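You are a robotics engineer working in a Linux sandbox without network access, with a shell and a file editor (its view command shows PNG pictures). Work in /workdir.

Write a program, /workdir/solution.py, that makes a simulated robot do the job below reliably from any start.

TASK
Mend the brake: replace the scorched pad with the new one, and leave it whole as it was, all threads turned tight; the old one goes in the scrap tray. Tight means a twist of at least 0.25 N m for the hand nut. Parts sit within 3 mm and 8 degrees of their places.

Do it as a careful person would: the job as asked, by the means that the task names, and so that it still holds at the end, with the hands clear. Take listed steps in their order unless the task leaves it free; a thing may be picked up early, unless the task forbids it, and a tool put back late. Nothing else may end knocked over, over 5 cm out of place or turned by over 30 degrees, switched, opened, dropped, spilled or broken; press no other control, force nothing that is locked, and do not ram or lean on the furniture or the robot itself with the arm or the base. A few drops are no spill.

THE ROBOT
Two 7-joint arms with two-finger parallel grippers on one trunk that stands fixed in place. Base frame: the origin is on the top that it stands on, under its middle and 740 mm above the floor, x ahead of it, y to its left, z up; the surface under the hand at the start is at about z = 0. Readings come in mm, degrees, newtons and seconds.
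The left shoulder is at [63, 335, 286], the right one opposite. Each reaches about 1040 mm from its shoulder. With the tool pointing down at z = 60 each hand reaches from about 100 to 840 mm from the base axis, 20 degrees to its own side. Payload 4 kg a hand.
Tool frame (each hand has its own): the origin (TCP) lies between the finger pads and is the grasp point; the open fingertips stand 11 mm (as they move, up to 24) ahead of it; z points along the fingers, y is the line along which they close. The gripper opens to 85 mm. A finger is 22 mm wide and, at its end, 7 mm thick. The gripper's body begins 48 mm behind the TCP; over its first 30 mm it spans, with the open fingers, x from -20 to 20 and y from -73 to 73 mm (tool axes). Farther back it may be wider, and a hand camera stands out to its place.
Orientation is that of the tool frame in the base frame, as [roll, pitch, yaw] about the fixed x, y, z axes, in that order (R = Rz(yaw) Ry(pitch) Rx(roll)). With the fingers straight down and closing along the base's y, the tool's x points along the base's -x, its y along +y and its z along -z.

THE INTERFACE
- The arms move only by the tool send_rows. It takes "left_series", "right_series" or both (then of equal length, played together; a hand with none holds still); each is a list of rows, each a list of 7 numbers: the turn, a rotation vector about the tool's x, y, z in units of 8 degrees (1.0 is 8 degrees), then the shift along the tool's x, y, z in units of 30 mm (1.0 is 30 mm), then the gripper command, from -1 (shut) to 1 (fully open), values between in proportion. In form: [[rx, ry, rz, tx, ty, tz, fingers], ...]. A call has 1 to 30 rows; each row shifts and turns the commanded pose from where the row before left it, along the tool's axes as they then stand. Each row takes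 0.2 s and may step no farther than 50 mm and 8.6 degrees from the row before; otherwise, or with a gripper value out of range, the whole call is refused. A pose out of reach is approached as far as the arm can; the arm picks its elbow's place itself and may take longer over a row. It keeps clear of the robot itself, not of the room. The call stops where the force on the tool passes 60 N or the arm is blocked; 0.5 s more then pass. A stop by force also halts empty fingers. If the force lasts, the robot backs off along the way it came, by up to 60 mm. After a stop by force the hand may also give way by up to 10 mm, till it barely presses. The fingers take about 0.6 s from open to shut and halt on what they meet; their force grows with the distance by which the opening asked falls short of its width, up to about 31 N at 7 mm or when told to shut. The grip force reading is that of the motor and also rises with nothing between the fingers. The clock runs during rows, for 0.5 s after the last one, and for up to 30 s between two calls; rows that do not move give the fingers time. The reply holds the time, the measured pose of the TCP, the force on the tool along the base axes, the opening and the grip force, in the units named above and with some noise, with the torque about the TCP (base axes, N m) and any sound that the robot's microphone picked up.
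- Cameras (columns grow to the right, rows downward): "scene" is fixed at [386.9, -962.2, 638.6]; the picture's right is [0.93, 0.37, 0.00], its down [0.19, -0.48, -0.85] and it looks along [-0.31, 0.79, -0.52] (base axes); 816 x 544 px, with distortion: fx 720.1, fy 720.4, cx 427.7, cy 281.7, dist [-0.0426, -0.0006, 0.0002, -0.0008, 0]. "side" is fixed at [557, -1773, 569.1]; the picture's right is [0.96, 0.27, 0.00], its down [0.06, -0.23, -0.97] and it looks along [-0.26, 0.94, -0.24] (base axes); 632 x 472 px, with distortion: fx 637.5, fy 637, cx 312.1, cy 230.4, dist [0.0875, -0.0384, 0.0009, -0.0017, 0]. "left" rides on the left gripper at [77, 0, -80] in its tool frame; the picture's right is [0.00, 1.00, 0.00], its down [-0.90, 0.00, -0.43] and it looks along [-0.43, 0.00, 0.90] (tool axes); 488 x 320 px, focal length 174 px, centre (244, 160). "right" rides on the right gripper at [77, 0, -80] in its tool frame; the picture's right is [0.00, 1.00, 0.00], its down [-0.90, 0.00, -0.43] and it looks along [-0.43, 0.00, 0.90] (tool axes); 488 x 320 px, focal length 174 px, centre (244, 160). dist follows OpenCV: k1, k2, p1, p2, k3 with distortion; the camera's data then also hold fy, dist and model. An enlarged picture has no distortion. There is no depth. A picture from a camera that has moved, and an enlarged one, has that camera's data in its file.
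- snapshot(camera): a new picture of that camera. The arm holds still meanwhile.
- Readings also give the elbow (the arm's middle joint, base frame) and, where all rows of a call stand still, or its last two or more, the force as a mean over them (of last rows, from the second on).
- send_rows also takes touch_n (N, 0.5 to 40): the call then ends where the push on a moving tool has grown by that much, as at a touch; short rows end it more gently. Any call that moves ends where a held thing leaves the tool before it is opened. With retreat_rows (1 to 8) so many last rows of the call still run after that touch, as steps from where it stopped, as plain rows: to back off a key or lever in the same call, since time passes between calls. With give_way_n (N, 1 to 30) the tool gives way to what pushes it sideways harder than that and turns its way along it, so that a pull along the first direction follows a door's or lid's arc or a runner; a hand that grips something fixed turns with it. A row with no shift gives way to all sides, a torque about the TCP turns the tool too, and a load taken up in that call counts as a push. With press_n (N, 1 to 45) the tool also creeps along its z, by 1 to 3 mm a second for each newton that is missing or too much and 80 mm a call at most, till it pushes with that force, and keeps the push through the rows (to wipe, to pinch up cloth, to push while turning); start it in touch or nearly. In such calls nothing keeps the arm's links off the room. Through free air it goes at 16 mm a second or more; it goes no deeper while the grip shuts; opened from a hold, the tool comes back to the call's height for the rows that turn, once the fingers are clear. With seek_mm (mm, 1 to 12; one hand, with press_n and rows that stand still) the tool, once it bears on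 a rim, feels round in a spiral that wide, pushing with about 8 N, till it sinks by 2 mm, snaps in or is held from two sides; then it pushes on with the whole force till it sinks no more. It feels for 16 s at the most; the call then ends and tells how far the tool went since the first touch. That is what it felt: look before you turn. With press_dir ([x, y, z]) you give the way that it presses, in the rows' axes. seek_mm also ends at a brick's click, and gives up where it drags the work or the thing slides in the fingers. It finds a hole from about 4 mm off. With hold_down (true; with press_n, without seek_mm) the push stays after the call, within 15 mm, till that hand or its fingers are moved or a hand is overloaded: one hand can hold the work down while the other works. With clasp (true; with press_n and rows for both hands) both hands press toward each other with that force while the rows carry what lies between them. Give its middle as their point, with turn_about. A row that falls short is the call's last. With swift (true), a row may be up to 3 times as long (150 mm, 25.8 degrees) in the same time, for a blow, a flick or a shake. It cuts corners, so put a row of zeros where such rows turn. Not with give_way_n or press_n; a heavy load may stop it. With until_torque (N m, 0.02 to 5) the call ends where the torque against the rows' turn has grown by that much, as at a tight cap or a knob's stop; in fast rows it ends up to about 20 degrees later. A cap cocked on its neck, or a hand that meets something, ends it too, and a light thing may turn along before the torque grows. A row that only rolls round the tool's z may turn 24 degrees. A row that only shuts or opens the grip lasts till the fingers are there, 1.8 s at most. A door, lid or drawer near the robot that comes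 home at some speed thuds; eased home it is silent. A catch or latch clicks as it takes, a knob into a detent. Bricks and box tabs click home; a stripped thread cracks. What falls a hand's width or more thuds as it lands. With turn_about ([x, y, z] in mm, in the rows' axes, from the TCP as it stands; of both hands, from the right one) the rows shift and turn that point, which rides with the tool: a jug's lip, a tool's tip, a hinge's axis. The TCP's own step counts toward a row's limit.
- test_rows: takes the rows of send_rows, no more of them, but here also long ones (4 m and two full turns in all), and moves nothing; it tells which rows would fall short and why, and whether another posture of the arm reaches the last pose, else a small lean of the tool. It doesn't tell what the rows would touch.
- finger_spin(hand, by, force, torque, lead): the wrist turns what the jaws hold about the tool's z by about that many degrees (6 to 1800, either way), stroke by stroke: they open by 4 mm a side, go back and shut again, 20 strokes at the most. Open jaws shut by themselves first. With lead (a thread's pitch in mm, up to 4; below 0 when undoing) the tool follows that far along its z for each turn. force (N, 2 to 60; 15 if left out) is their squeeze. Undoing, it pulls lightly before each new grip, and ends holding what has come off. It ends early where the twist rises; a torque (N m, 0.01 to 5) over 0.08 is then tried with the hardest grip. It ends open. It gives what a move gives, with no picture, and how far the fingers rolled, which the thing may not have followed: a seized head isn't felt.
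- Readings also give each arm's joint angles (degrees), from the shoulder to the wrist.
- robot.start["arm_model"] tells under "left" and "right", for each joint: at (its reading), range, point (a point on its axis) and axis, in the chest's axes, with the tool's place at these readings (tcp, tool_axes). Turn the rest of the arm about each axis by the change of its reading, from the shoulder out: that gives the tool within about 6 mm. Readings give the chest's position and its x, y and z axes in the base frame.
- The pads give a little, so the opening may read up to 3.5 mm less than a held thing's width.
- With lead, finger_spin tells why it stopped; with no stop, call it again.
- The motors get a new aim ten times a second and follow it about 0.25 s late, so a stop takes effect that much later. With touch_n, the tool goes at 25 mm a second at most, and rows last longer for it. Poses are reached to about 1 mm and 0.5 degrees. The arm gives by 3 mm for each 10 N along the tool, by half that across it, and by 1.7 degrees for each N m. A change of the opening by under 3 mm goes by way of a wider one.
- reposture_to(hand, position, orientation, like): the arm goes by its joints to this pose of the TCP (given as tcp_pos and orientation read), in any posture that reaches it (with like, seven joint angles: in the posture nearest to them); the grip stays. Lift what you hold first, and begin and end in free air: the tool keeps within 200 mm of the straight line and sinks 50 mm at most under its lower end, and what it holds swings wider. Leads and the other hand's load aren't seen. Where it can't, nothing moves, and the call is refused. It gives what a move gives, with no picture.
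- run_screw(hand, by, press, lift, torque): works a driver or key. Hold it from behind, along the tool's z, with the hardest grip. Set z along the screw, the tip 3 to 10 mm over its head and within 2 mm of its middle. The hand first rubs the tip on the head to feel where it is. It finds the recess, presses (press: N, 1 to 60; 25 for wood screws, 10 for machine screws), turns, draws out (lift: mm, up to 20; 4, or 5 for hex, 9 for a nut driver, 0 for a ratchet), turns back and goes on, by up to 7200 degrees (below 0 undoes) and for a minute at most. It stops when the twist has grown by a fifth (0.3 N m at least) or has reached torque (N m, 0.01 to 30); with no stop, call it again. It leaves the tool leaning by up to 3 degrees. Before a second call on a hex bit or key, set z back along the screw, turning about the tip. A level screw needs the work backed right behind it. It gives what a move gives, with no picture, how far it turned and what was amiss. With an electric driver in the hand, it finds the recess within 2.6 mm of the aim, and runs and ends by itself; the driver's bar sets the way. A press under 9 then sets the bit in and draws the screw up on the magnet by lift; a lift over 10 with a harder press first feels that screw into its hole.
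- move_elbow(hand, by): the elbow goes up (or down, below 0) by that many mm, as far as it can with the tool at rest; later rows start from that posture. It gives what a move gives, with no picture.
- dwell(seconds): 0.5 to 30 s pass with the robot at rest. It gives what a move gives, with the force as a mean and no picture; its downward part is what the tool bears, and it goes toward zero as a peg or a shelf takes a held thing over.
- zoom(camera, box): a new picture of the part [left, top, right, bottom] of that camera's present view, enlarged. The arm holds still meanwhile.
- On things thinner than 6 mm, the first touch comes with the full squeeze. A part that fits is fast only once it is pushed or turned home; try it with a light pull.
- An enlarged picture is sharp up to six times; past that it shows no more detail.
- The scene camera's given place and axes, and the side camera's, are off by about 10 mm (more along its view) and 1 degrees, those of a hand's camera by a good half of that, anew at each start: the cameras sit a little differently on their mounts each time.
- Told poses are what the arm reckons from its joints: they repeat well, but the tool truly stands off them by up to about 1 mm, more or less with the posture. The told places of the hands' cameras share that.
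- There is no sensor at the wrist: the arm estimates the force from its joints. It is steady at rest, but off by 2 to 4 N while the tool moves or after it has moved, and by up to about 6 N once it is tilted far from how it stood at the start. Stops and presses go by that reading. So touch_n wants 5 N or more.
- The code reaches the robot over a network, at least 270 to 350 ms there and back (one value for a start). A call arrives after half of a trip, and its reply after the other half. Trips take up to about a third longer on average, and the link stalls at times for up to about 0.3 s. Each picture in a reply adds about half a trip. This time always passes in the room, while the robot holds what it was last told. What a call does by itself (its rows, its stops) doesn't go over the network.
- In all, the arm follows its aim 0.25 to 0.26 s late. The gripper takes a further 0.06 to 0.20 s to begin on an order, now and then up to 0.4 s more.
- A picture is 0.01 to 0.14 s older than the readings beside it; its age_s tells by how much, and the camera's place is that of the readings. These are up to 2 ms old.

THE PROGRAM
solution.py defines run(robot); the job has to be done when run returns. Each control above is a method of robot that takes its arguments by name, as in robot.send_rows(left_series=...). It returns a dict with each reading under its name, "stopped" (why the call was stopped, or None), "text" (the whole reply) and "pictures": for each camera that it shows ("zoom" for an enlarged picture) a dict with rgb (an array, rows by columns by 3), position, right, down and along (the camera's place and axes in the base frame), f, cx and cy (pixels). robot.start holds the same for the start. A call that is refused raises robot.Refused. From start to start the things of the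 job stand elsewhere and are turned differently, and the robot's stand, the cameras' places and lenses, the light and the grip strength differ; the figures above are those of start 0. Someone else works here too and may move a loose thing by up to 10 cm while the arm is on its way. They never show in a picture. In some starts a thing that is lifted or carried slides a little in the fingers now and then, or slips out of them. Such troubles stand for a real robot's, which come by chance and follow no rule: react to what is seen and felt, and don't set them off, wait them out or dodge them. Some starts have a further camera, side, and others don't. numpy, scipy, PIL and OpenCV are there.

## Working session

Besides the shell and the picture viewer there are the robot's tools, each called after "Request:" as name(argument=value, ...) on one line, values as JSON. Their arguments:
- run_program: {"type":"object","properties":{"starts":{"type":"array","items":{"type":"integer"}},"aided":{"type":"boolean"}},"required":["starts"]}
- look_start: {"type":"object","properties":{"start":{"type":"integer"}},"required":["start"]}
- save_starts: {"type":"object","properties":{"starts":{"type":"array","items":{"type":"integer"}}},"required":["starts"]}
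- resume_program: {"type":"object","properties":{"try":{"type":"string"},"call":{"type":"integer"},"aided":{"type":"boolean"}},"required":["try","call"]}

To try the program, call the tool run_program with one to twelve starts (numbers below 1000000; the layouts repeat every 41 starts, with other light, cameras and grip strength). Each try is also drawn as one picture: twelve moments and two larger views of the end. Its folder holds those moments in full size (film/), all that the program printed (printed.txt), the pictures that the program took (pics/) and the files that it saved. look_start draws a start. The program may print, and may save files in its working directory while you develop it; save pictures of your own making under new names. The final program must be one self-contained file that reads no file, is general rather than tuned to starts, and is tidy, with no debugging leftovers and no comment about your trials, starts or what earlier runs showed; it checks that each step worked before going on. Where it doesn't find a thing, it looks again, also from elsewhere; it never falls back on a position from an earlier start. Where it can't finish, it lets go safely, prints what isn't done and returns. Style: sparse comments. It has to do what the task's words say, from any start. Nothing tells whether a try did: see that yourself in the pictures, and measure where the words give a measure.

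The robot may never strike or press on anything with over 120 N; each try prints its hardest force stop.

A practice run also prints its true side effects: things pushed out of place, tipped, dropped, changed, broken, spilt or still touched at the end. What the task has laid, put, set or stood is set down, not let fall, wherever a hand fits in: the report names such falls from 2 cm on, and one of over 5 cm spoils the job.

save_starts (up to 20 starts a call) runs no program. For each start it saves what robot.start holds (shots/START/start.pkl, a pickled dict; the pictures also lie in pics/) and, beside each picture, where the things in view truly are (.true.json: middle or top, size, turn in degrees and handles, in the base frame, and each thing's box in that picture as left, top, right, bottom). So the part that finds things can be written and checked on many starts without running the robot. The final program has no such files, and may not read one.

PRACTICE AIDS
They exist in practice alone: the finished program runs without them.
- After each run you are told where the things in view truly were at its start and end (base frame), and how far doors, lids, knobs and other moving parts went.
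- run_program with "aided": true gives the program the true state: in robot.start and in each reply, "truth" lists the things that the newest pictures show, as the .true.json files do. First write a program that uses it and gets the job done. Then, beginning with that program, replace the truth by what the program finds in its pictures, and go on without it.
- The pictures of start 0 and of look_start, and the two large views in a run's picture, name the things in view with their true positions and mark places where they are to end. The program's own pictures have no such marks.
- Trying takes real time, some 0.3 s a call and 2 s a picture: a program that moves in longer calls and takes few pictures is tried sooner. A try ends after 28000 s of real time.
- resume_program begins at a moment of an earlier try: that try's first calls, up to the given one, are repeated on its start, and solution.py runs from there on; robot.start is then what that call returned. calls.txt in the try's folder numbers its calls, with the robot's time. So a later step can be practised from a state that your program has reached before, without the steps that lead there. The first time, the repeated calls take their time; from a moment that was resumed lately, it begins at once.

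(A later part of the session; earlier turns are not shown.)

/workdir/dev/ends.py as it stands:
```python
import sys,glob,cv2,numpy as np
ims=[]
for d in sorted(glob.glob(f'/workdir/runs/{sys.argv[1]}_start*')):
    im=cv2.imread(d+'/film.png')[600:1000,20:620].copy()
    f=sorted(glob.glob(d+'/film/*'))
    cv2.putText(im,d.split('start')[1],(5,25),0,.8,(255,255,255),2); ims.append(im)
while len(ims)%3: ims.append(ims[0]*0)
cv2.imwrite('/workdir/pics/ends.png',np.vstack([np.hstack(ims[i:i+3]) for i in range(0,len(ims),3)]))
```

View /workdir/pics/ends.png

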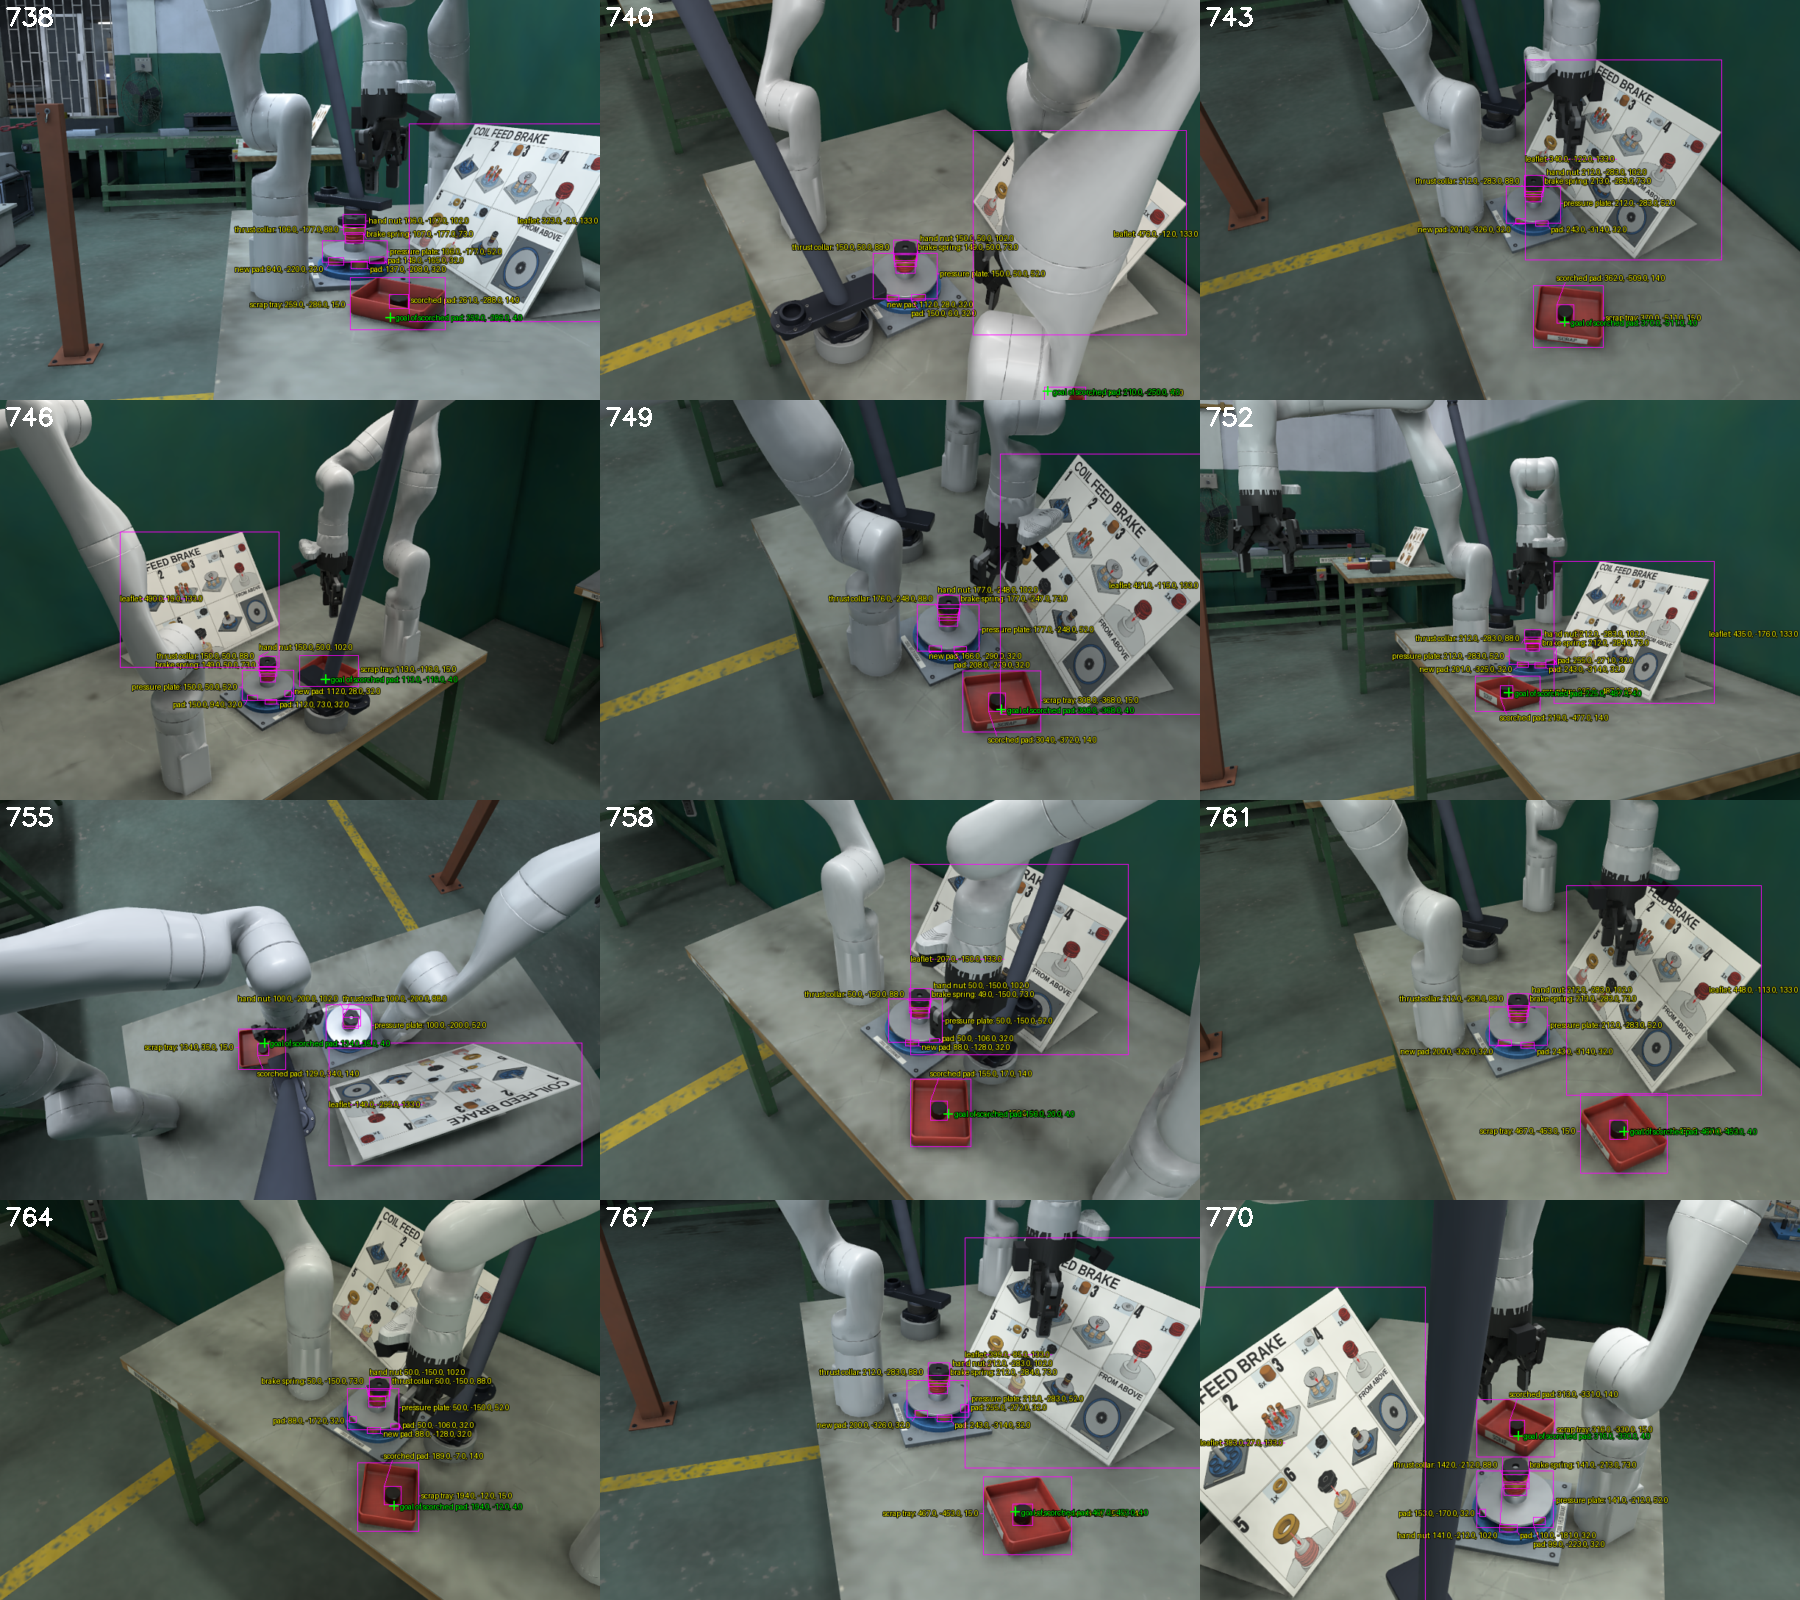

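Request:
run_program(starts=[780,782,785,788,791,794,797,800,803,809,812,814])

```text
start 780: the program ran to its end; ended at 650 s after 261 calls; force stops 0; side effects: none; picture: runs/056_start780/film.png
truly, at the start (base frame, mm): new pad middle [446.0, -549.0, 10.0], turned -177.0 degrees; pad middle [243.0, -314.0, 32.0], turned -45.0 degrees; pad middle [255.0, -272.0, 32.0], turned -45.0 degrees; pressure plate middle [212.0, -283.0, 52.0], turned -45.0 degrees; brake spring middle [212.0, -283.0, 73.0], turned -45.0 degrees; thrust collar middle [212.0, -283.0, 88.0], turned -45.0 degrees; hand nut middle [212.0, -283.0, 102.0], turned -45.0 degrees; scorched pad middle [201.0, -325.0, 32.0], turned -45.0 degrees; scrap tray top [343.0, -363.0, 4.0], turned 52.0 degrees; leaflet middle [412.0, -86.0, 133.0], turned -30.0 degrees; scrap tray middle [343.0, -363.0, 15.0], turned 52.0 degrees
truly, at the end (base frame, mm): new pad middle [200.0, -326.0, 32.0], turned -178.0 degrees; pad middle [243.0, -314.0, 32.0], turned -45.0 degrees; pad middle [255.0, -272.0, 32.0], turned -45.0 degrees; pressure plate middle [212.0, -283.0, 52.0], turned -18.0 degrees; brake spring middle [212.0, -284.0, 73.0], turned -45.0 degrees; thrust collar middle [212.0, -283.0, 88.0], turned -47.0 degrees; hand nut middle [212.0, -283.0, 102.0], turned 21.0 degrees; scorched pad middle [341.0, -366.0, 14.0], turned -15.0 degrees; scrap tray top [343.0, -363.0, 4.0], turned 52.0 degrees; leaflet middle [412.0, -86.0, 133.0], turned -30.0 degrees; scrap tray middle [343.0, -363.0, 15.0], turned 52.0 degrees
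The brake is mended.

start 782: the program ran to its end; ended at 563 s after 239 calls; force stops 0; side effects: none; picture: runs/056_start782/film.png
truly, at the start (base frame, mm): new pad middle [188.0, -91.0, 10.0], turned 75.0 degrees; pad middle [50.0, -106.0, 32.0], turned 90.0 degrees; pad middle [88.0, -172.0, 32.0], turned 90.0 degrees; pressure plate middle [50.0, -150.0, 52.0], turned 90.0 degrees; brake spring middle [50.0, -150.0, 73.0], turned 90.0 degrees; thrust collar middle [50.0, -150.0, 88.0], turned 90.0 degrees; hand nut middle [50.0, -150.0, 102.0], turned 90.0 degrees; scorched pad middle [88.0, -128.0, 32.0], turned 90.0 degrees; scrap tray top [167.0, 112.0, 4.0], turned 65.0 degrees
truly, at the end (base frame, mm): new pad middle [88.0, -128.0, 32.0], turned -26.0 degrees; pad middle [50.0, -106.0, 32.0], turned 90.0 degrees; pad middle [88.0, -172.0, 32.0], turned 90.0 degrees; pressure plate middle [50.0, -150.0, 52.0], turned 135.0 degrees; brake spring middle [50.0, -150.0, 73.0], turned 75.0 degrees; thrust collar middle [50.0, -150.0, 88.0], turned 92.0 degrees; hand nut middle [50.0, -150.0, 102.0], turned 143.0 degrees; scorched pad middle [179.0, 105.0, 14.0], turned -154.0 degrees; scrap tray top [167.0, 112.0, 4.0], turned 65.0 degrees; scrap tray middle [167.0, 112.0, 15.0], turned 65.0 degrees; leaflet middle [-207.0, -55.0, 133.0], turned 76.0 degrees
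The brake is mended.

start 785: the program ran to its end; ended at 638 s after 252 calls; force stops 0; side effects: none; picture: runs/056_start785/film.png
truly, at the start (base frame, mm): new pad middle [274.0, -480.0, 10.0], turned 177.0 degrees; pad middle [243.0, -314.0, 32.0], turned -45.0 degrees; pressure plate middle [212.0, -283.0, 52.0], turned -45.0 degrees; brake spring middle [212.0, -283.0, 73.0], turned -45.0 degrees; thrust collar middle [212.0, -283.0, 88.0], turned -45.0 degrees; hand nut middle [212.0, -283.0, 102.0], turned -45.0 degrees; scorched pad middle [201.0, -325.0, 32.0], turned -45.0 degrees; scrap tray top [467.0, -453.0, 4.0], turned -45.0 degrees; leaflet middle [358.0, -115.0, 133.0], turned -43.0 degrees; scrap tray middle [467.0, -453.0, 15.0], turned -45.0 degrees
truly, at the end (base frame, mm): new pad middle [200.0, -326.0, 32.0], turned 158.0 degrees; pad middle [243.0, -314.0, 32.0], turned -45.0 degrees; pressure plate middle [212.0, -283.0, 52.0], turned 77.0 degrees; brake spring middle [212.0, -284.0, 73.0], turned -45.0 degrees; thrust collar middle [212.0, -283.0, 88.0], turned -45.0 degrees; hand nut middle [212.0, -283.0, 102.0], turned 18.0 degrees; scorched pad middle [468.0, -452.0, 14.0], turned 20.0 degrees; scrap tray top [467.0, -453.0, 4.0], turned -45.0 degrees; leaflet middle [358.0, -115.0, 133.0], turned -43.0 degrees; scrap tray middle [467.0, -453.0, 15.0], turned -45.0 degrees
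The brake is mended.

start 788: the program ran to its end; ended at 675 s after 285 calls; force stops 0; side effects: none; picture: runs/056_start788/film.png
truly, at the start (base frame, mm): new pad middle [316.0, -453.0, 10.0], turned -156.0 degrees; pad middle [243.0, -314.0, 32.0], turned -45.0 degrees; pad middle [255.0, -272.0, 32.0], turned -45.0 degrees; pad middle [223.0, -240.0, 32.0], turned -45.0 degrees; pad middle [181.0, -252.0, 32.0], turned -45.0 degrees; pressure plate middle [212.0, -283.0, 52.0], turned -45.0 degrees; brake spring middle [212.0, -283.0, 73.0], turned -45.0 degrees; thrust collar middle [212.0, -283.0, 88.0], turned -45.0 degrees; hand nut middle [212.0, -283.0, 102.0], turned -45.0 degrees; scorched pad middle [201.0, -325.0, 32.0], turned -45.0 degrees; scrap tray top [467.0, -453.0, 4.0], turned -45.0 degrees; scrap tray middle [467.0, -453.0, 15.0], turned -45.0 degrees; leaflet middle [395.0, -35.0, 133.0], turned -29.0 degrees
truly, at the end (base frame, mm): new pad middle [200.0, -325.0, 32.0], turned 173.0 degrees; pad middle [243.0, -314.0, 32.0], turned -45.0 degrees; pad middle [255.0, -271.0, 32.0], turned -45.0 degrees; pad middle [223.0, -240.0, 32.0], turned -45.0 degrees; pad middle [181.0, -252.0, 32.0], turned -45.0 degrees; pressure plate middle [212.0, -283.0, 52.0], turned 72.0 degrees; brake spring middle [212.0, -283.0, 73.0], turned -45.0 degrees; thrust collar middle [212.0, -283.0, 88.0], turned -170.0 degrees; hand nut middle [212.0, -283.0, 102.0], turned 19.0 degrees; scorched pad middle [470.0, -456.0, 14.0], turned 21.0 degrees; scrap tray top [467.0, -453.0, 4.0], turned -45.0 degrees; leaflet middle [395.0, -35.0, 133.0], turned -29.0 degrees; scrap tray middle [467.0, -453.0, 15.0], turned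 -45.0 degrees
Setback: the thrust collar is not where it should be.
Setback: the thrust collar slipped out of the fingers.
The brake is mended.

start 791: the program ran to its end; ended at 663 s after 293 calls; force stops 0; side effects: none; picture: runs/056_start791/film.png
truly, at the start (base frame, mm): new pad middle [227.0, 22.0, 10.0], turned -146.0 degrees; pad middle [150.0, 106.0, 32.0], turned -90.0 degrees; pad middle [188.0, 128.0, 32.0], turned -90.0 degrees; pad middle [150.0, 194.0, 32.0], turned -90.0 degrees; pad middle [112.0, 172.0, 32.0], turned -90.0 degrees; pressure plate middle [150.0, 150.0, 52.0], turned -90.0 degrees; brake spring middle [150.0, 150.0, 73.0], turned -90.0 degrees; thrust collar middle [150.0, 150.0, 88.0], turned -90.0 degrees; hand nut middle [150.0, 150.0, 102.0], turned -90.0 degrees; scorched pad middle [112.0, 128.0, 32.0], turned -90.0 degrees; scrap tray top [210.0, -150.0, 4.0], turned -90.0 degrees; leaflet middle [476.0, 195.0, 133.0], turned -77.0 degrees; scrap tray middle [210.0, -150.0, 15.0], turned -90.0 degrees
truly, at the end (base frame, mm): new pad middle [112.0, 128.0, 32.0], turned -127.0 degrees; pad middle [150.0, 106.0, 32.0], turned -90.0 degrees; pad middle [188.0, 128.0, 32.0], turned -90.0 degrees; pad middle [150.0, 194.0, 32.0], turned -90.0 degrees; pad middle [112.0, 172.0, 32.0], turned -90.0 degrees; pressure plate middle [150.0, 150.0, 52.0], turned 3.0 degrees; brake spring middle [149.0, 150.0, 73.0], turned -75.0 degrees; thrust collar middle [150.0, 150.0, 88.0], turned -88.0 degrees; hand nut middle [150.0, 150.0, 102.0], turned -50.0 degrees; scorched pad middle [215.0, -147.0, 14.0], turned 95.0 degrees; scrap tray top [210.0, -150.0, 4.0], turned -90.0 degrees; scrap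 tray middle [210.0, -150.0, 15.0], turned -90.0 degrees; leaflet middle [476.0, 195.0, 133.0], turned -77.0 degrees
Setback: the scorched pad slipped out of the fingers.
Setback: the hand nut does not go into its place.
Setback: the hand nut does not come to rest there.
The brake is mended.

start 794: the program ran to its end; ended at 689 s after 295 calls; force stops 0; side effects: none; picture: runs/056_start794/film.png
truly, at the start (base frame, mm): new pad middle [275.0, -437.0, 10.0], turned -116.0 degrees; pad middle [172.0, -243.0, 32.0], turned -45.0 degrees; pressure plate middle [141.0, -212.0, 52.0], turned -45.0 degrees; brake spring middle [141.0, -212.0, 73.0], turned -45.0 degrees; thrust collar middle [141.0, -212.0, 88.0], turned -45.0 degrees; hand nut middle [141.0, -212.0, 102.0], turned -45.0 degrees; scorched pad middle [130.0, -255.0, 32.0], turned -45.0 degrees; scrap tray top [396.0, -382.0, 4.0], turned -45.0 degrees; leaflet middle [294.0, 62.0, 133.0], turned -43.0 degrees; scrap tray middle [396.0, -382.0, 15.0], turned -45.0 degrees
truly, at the end (base frame, mm): new pad middle [130.0, -255.0, 32.0], turned 15.0 degrees; pad middle [172.0, -243.0, 32.0], turned -45.0 degrees; pad middle [184.0, -201.0, 32.0], turned -45.0 degrees; pressure plate middle [141.0, -213.0, 52.0], turned 21.0 degrees; brake spring middle [142.0, -213.0, 73.0], turned -49.0 degrees; thrust collar middle [141.0, -212.0, 88.0], turned -47.0 degrees; hand nut middle [141.0, -212.0, 102.0], turned -43.0 degrees; scorched pad middle [399.0, -378.0, 14.0], turned -26.0 degrees; scrap tray top [396.0, -382.0, 4.0], turned -45.0 degrees; scrap tray middle [396.0, -382.0, 15.0], turned -45.0 degrees; leaflet middle [294.0, 62.0, 133.0], turned -43.0 degrees
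Setback: the pressure plate is not where it should be.
Setback: the pressure plate does not go into its place.
Setback: the pressure plate does not come to rest there.
The brake is mended.

start 797: the program ran to its end; ended at 621 s after 255 calls; force stops 0; side effects: none; picture: runs/056_start797/film.png
truly, at the start (base frame, mm): new pad middle [229.0, -540.0, 10.0], turned -142.0 degrees; pad middle [243.0, -314.0, 32.0], turned -45.0 degrees; pad middle [255.0, -271.0, 32.0], turned -45.0 degrees; pressure plate middle [212.0, -283.0, 52.0], turned -45.0 degrees; brake spring middle [212.0, -283.0, 73.0], turned -45.0 degrees; thrust collar middle [212.0, -283.0, 88.0], turned -45.0 degrees; hand nut middle [212.0, -283.0, 102.0], turned -45.0 degrees; scorched pad middle [201.0, -325.0, 32.0], turned -45.0 degrees; scrap tray top [381.0, -381.0, 4.0], turned 155.0 degrees; leaflet middle [527.0, -160.0, 133.0], turned -36.0 degrees; scrap tray middle [381.0, -381.0, 15.0], turned 155.0 degrees
truly, at the end (base frame, mm): new pad middle [201.0, -325.0, 32.0], turned 38.0 degrees; pad middle [243.0, -314.0, 32.0], turned -45.0 degrees; pad middle [255.0, -271.0, 32.0], turned -45.0 degrees; pressure plate middle [212.0, -283.0, 52.0], turned 73.0 degrees; brake spring middle [213.0, -283.0, 73.0], turned -51.0 degrees; thrust collar middle [212.0, -283.0, 88.0], turned -65.0 degrees; hand nut middle [212.0, -283.0, 102.0], turned 19.0 degrees; scorched pad middle [377.0, -382.0, 14.0], turned -30.0 degrees; scrap tray top [381.0, -381.0, 4.0], turned 155.0 degrees; scrap tray middle [381.0, -381.0, 15.0], turned 155.0 degrees; leaflet middle [527.0, -160.0, 133.0], turned -36.0 degrees
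The brake is mended.

start 800: the program ran to its end; ended at 588 s after 239 calls; force stops 0; side effects: none; picture: runs/056_start800/film.png
truly, at the start (base frame, mm): new pad middle [174.0, -279.0, 10.0], turned 152.0 degrees; pad middle [102.0, -173.0, 32.0], turned -45.0 degrees; pad middle [82.0, -99.0, 32.0], turned -45.0 degrees; pad middle [40.0, -110.0, 32.0], turned -45.0 degrees; pad middle [28.0, -153.0, 32.0], turned -45.0 degrees; pressure plate middle [71.0, -141.0, 52.0], turned -45.0 degrees; brake spring middle [71.0, -141.0, 73.0], turned -45.0 degrees; thrust collar middle [71.0, -141.0, 88.0], turned -45.0 degrees; hand nut middle [71.0, -141.0, 102.0], turned -45.0 degrees; scorched pad middle [59.0, -184.0, 32.0], turned -45.0 degrees; scrap tray top [325.0, -311.0, 4.0], turned -45.0 degrees; leaflet middle [242.0, 40.0, 133.0], turned -44.0 degrees; scrap tray middle [325.0, -311.0, 15.0], turned -45.0 degrees
truly, at the end (base frame, mm): new pad middle [59.0, -184.0, 32.0], turned -47.0 degrees; pad middle [102.0, -173.0, 32.0], turned -45.0 degrees; pad middle [82.0, -99.0, 32.0], turned -45.0 degrees; pad middle [40.0, -110.0, 32.0], turned -45.0 degrees; pad middle [28.0, -153.0, 32.0], turned -45.0 degrees; pressure plate middle [70.0, -142.0, 52.0], turned 162.0 degrees; brake spring middle [71.0, -142.0, 73.0], turned -43.0 degrees; thrust collar middle [70.0, -142.0, 88.0], turned -76.0 degrees; hand nut middle [71.0, -141.0, 102.0], turned 8.0 degrees; scorched pad middle [324.0, -314.0, 14.0], turned -56.0 degrees; scrap tray top [325.0, -311.0, 4.0], turned -45.0 degrees; scrap tray middle [325.0, -311.0, 15.0], turned -45.0 degrees; leaflet middle [242.0, 40.0, 133.0], turned -44.0 degrees
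The brake is mended.

start 803: the program ran to its end; ended at 598 s after 244 calls; force stops 0; side effects: none; picture: runs/056_start803/film.png
truly, at the start (base frame, mm): new pad middle [244.0, -306.0, 10.0], turned -99.0 degrees; pad middle [172.0, -243.0, 32.0], turned -45.0 degrees; pad middle [110.0, -181.0, 32.0], turned -45.0 degrees; pad middle [99.0, -224.0, 32.0], turned -45.0 degrees; pressure plate middle [141.0, -212.0, 52.0], turned -45.0 degrees; brake spring middle [141.0, -212.0, 73.0], turned -45.0 degrees; thrust collar middle [141.0, -212.0, 88.0], turned -45.0 degrees; hand nut middle [141.0, -212.0, 102.0], turned -45.0 degrees; scorched pad middle [130.0, -255.0, 32.0], turned -45.0 degrees; scrap tray top [240.0, -459.0, 4.0], turned 130.0 degrees; leaflet middle [388.0, -108.0, 133.0], turned -42.0 degrees; scrap tray middle [240.0, -459.0, 15.0], turned 130.0 degrees
truly, at the end (base frame, mm): new pad middle [130.0, -254.0, 32.0], turned -88.0 degrees; pad middle [172.0, -244.0, 32.0], turned -45.0 degrees; pad middle [110.0, -181.0, 32.0], turned -45.0 degrees; pad middle [99.0, -223.0, 32.0], turned -46.0 degrees; pressure plate middle [142.0, -212.0, 52.0], turned -60.0 degrees; brake spring middle [142.0, -212.0, 73.0], turned -76.0 degrees; thrust collar middle [142.0, -212.0, 88.0], turned -47.0 degrees; hand nut middle [141.0, -212.0, 102.0], turned -34.0 degrees; scorched pad middle [244.0, -458.0, 14.0], turned -41.0 degrees; scrap tray top [240.0, -459.0, 4.0], turned 130.0 degrees; scrap tray middle [240.0, -459.0, 15.0], turned 130.0 degrees; leaflet middle [388.0, -108.0, 133.0], turned -42.0 degrees
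The brake is mended.

start 809: the program ran to its end; ended at 611 s after 242 calls; force stops 0; side effects: none; picture: runs/056_start809/film.png
truly, at the start (base frame, mm): new pad middle [290.0, -324.0, 10.0], turned -16.0 degrees; pad middle [208.0, -279.0, 32.0], turned -45.0 degrees; pad middle [146.0, -216.0, 32.0], turned -45.0 degrees; pad middle [134.0, -259.0, 32.0], turned -45.0 degrees; pressure plate middle [177.0, -247.0, 52.0], turned -45.0 degrees; brake spring middle [177.0, -247.0, 73.0], turned -45.0 degrees; thrust collar middle [177.0, -247.0, 88.0], turned -45.0 degrees; hand nut middle [177.0, -247.0, 102.0], turned -45.0 degrees; scorched pad middle [165.0, -290.0, 32.0], turned -45.0 degrees; scrap tray top [431.0, -417.0, 4.0], turned -45.0 degrees; leaflet middle [353.0, -55.0, 133.0], turned -52.0 degrees; scrap tray middle [431.0, -417.0, 15.0], turned -45.0 degrees
truly, at the end (base frame, mm): new pad middle [165.0, -290.0, 32.0], turned -20.0 degrees; pad middle [208.0, -279.0, 32.0], turned -45.0 degrees; pad middle [219.0, -236.0, 32.0], turned -45.0 degrees; pad middle [146.0, -216.0, 32.0], turned -45.0 degrees; pad middle [134.0, -259.0, 32.0], turned -45.0 degrees; pressure plate middle [177.0, -248.0, 52.0], turned -45.0 degrees; brake spring middle [177.0, -248.0, 73.0], turned -51.0 degrees; thrust collar middle [177.0, -247.0, 88.0], turned -49.0 degrees; hand nut middle [177.0, -247.0, 102.0], turned 92.0 degrees; scorched pad middle [418.0, -409.0, 14.0], turned -27.0 degrees; scrap tray top [431.0, -417.0, 4.0], turned -45.0 degrees; leaflet middle [353.0, -55.0, 133.0], turned -52.0 degrees; scrap tray middle [431.0, -417.0, 15.0], turned -45.0 degrees
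The brake is mended.

start 812: the program ran to its end; ended at 669 s after 273 calls; force stops 0; side effects: none; picture: runs/056_start812/film.png
truly, at the start (base frame, mm): new pad middle [364.0, -576.0, 10.0], turned 57.0 degrees; pad middle [243.0, -314.0, 32.0], turned -45.0 degrees; pressure plate middle [212.0, -283.0, 52.0], turned -45.0 degrees; brake spring middle [212.0, -283.0, 73.0], turned -45.0 degrees; thrust collar middle [212.0, -283.0, 88.0], turned -45.0 degrees; hand nut middle [212.0, -283.0, 102.0], turned -45.0 degrees; scorched pad middle [201.0, -325.0, 32.0], turned -45.0 degrees; scrap tray top [371.0, -374.0, 4.0], turned 53.0 degrees; leaflet middle [492.0, -154.0, 133.0], turned -51.0 degrees; scrap tray middle [371.0, -374.0, 15.0], turned 53.0 degrees
truly, at the end (base frame, mm): new pad middle [200.0, -325.0, 32.0], turned 68.0 degrees; pad middle [243.0, -314.0, 32.0], turned -45.0 degrees; pad middle [255.0, -272.0, 32.0], turned -45.0 degrees; pressure plate middle [212.0, -283.0, 52.0], turned 57.0 degrees; brake spring middle [213.0, -283.0, 73.0], turned -46.0 degrees; thrust collar middle [212.0, -283.0, 88.0], turned 45.0 degrees; hand nut middle [212.0, -283.0, 102.0], turned 96.0 degrees; scorched pad middle [370.0, -372.0, 14.0], turned 4.0 degrees; scrap tray top [371.0, -374.0, 4.0], turned 53.0 degrees; leaflet middle [492.0, -154.0, 133.0], turned -51.0 degrees; scrap tray middle [371.0, -374.0, 15.0], turned 53.0 degrees
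Setback: the thrust collar is not where it should be.
The brake is mended.

start 814: the program ran to its end; ended at 604 s after 250 calls; force stops 0; side effects: none; picture: runs/056_start814/film.png
truly, at the start (base frame, mm): new pad middle [61.0, 243.0, 10.0], turned -63.0 degrees; pad middle [181.0, 252.0, 32.0], turned -135.0 degrees; pad middle [223.0, 240.0, 32.0], turned -135.0 degrees; pressure plate middle [212.0, 283.0, 52.0], turned -135.0 degrees; brake spring middle [212.0, 283.0, 73.0], turned -135.0 degrees; thrust collar middle [212.0, 283.0, 88.0], turned -135.0 degrees; hand nut middle [212.0, 283.0, 102.0], turned -135.0 degrees; scorched pad middle [170.0, 294.0, 32.0], turned -135.0 degrees; scrap tray top [78.0, 122.0, 4.0], turned -147.0 degrees; leaflet middle [458.0, 211.0, 133.0], turned -122.0 degrees; scrap tray middle [78.0, 122.0, 15.0], turned -147.0 degrees
truly, at the end (base frame, mm): new pad middle [170.0, 294.0, 32.0], turned -50.0 degrees; pad middle [181.0, 251.0, 32.0], turned -131.0 degrees; pressure plate middle [212.0, 283.0, 52.0], turned -82.0 degrees; brake spring middle [212.0, 283.0, 73.0], turned -133.0 degrees; thrust collar middle [212.0, 283.0, 88.0], turned -134.0 degrees; hand nut middle [212.0, 283.0, 102.0], turned -84.0 degrees; scorched pad middle [82.0, 120.0, 14.0], turned -154.0 degrees; scrap tray top [78.0, 122.0, 4.0], turned -147.0 degrees; scrap tray middle [78.0, 122.0, 15.0], turned -147.0 degrees; leaflet middle [458.0, 211.0, 133.0], turned -122.0 degrees
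The brake is mended.
```

```bash
cd /workdir && python dev/ends.py 056 && cmp solution.py dev/final_v3.py && cat runs/05[456]_start*/printed.txt | sed 's/the [a-z]* [a-z]* \(slipped\|is not\|does not\)/\1/' | sort | uniq -c; grep -l slipped runs/05[456]_start*/printed.txt | wc -l
```

```text
      2 Setback: does not come to rest there.
      2 Setback: does not go into its place.
      8 Setback: is not where it should be.
      8 Setback: slipped out of the fingers.
     36 The brake is mended.
7
```

View /workdir/pics/ends.png

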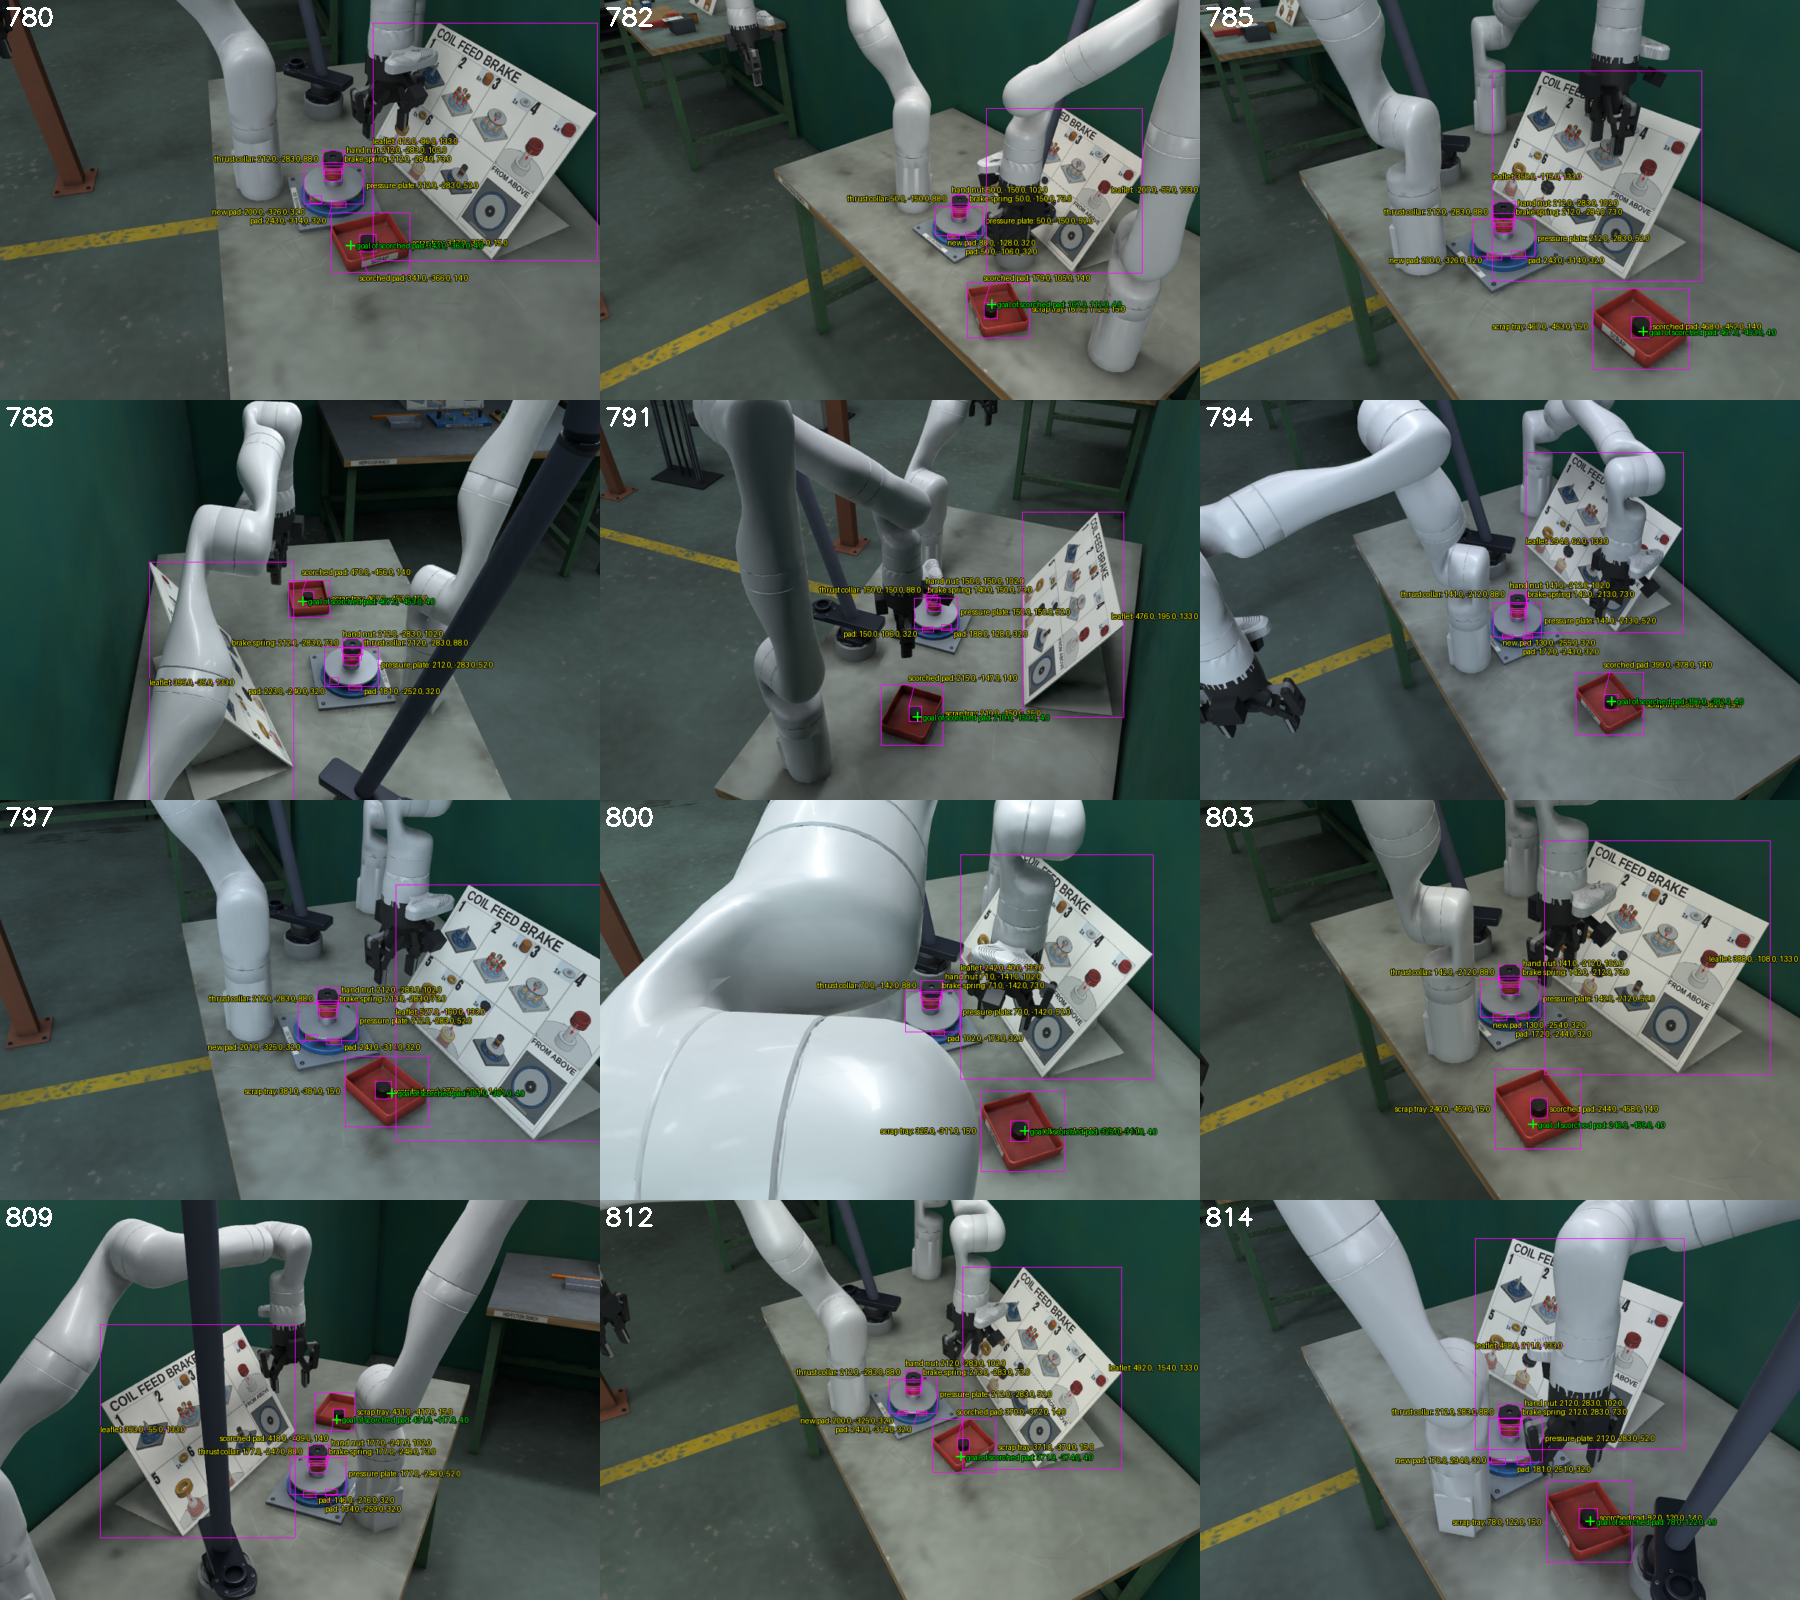

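```bash
cd /workdir && python - <<'E'
import cv2,numpy as np,glob
fs=sorted(glob.glob('runs/056_start791/pics/*.png')); fs=[f for f in fs if 135<=int(f.split('/')[-1][:3])<=205]
ims=[]
for f in fs[:16]:
    im=cv2.resize(cv2.imread(f),(400,262)); cv2.putText(im,f.split('/')[-1][:-4],(5,25),0,.8,(255,255,255),2); ims.append(im)
while len(ims)%4: ims.append(ims[0]*0)
cv2.imwrite('pics/t.png',np.vstack([np.hstack(ims[i:i+4]) for i in range(0,len(ims),4)]))
E
```

```text
(no output)
```

View /workdir/pics/t.png

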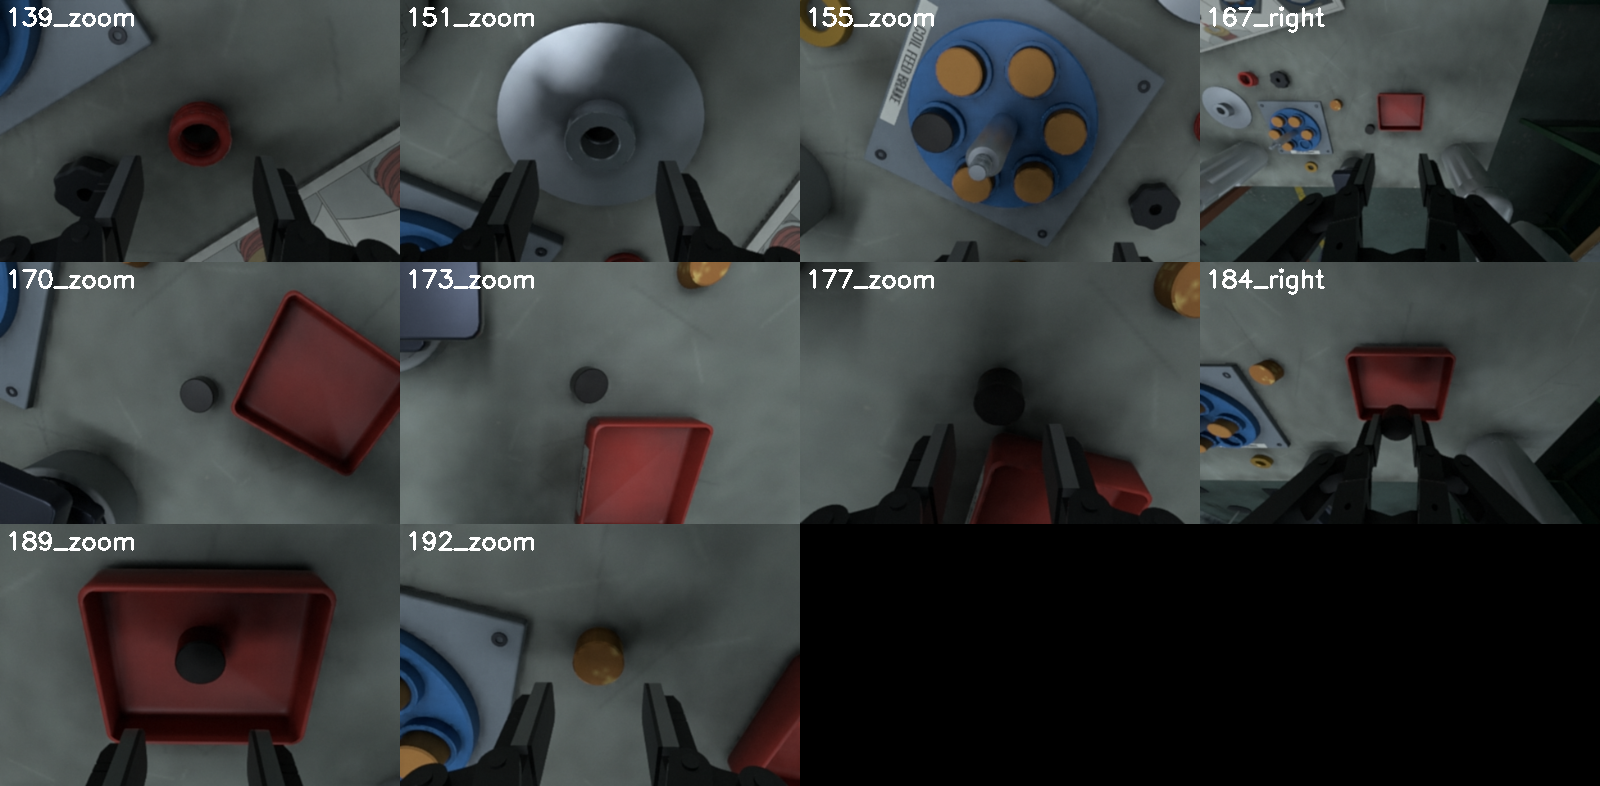

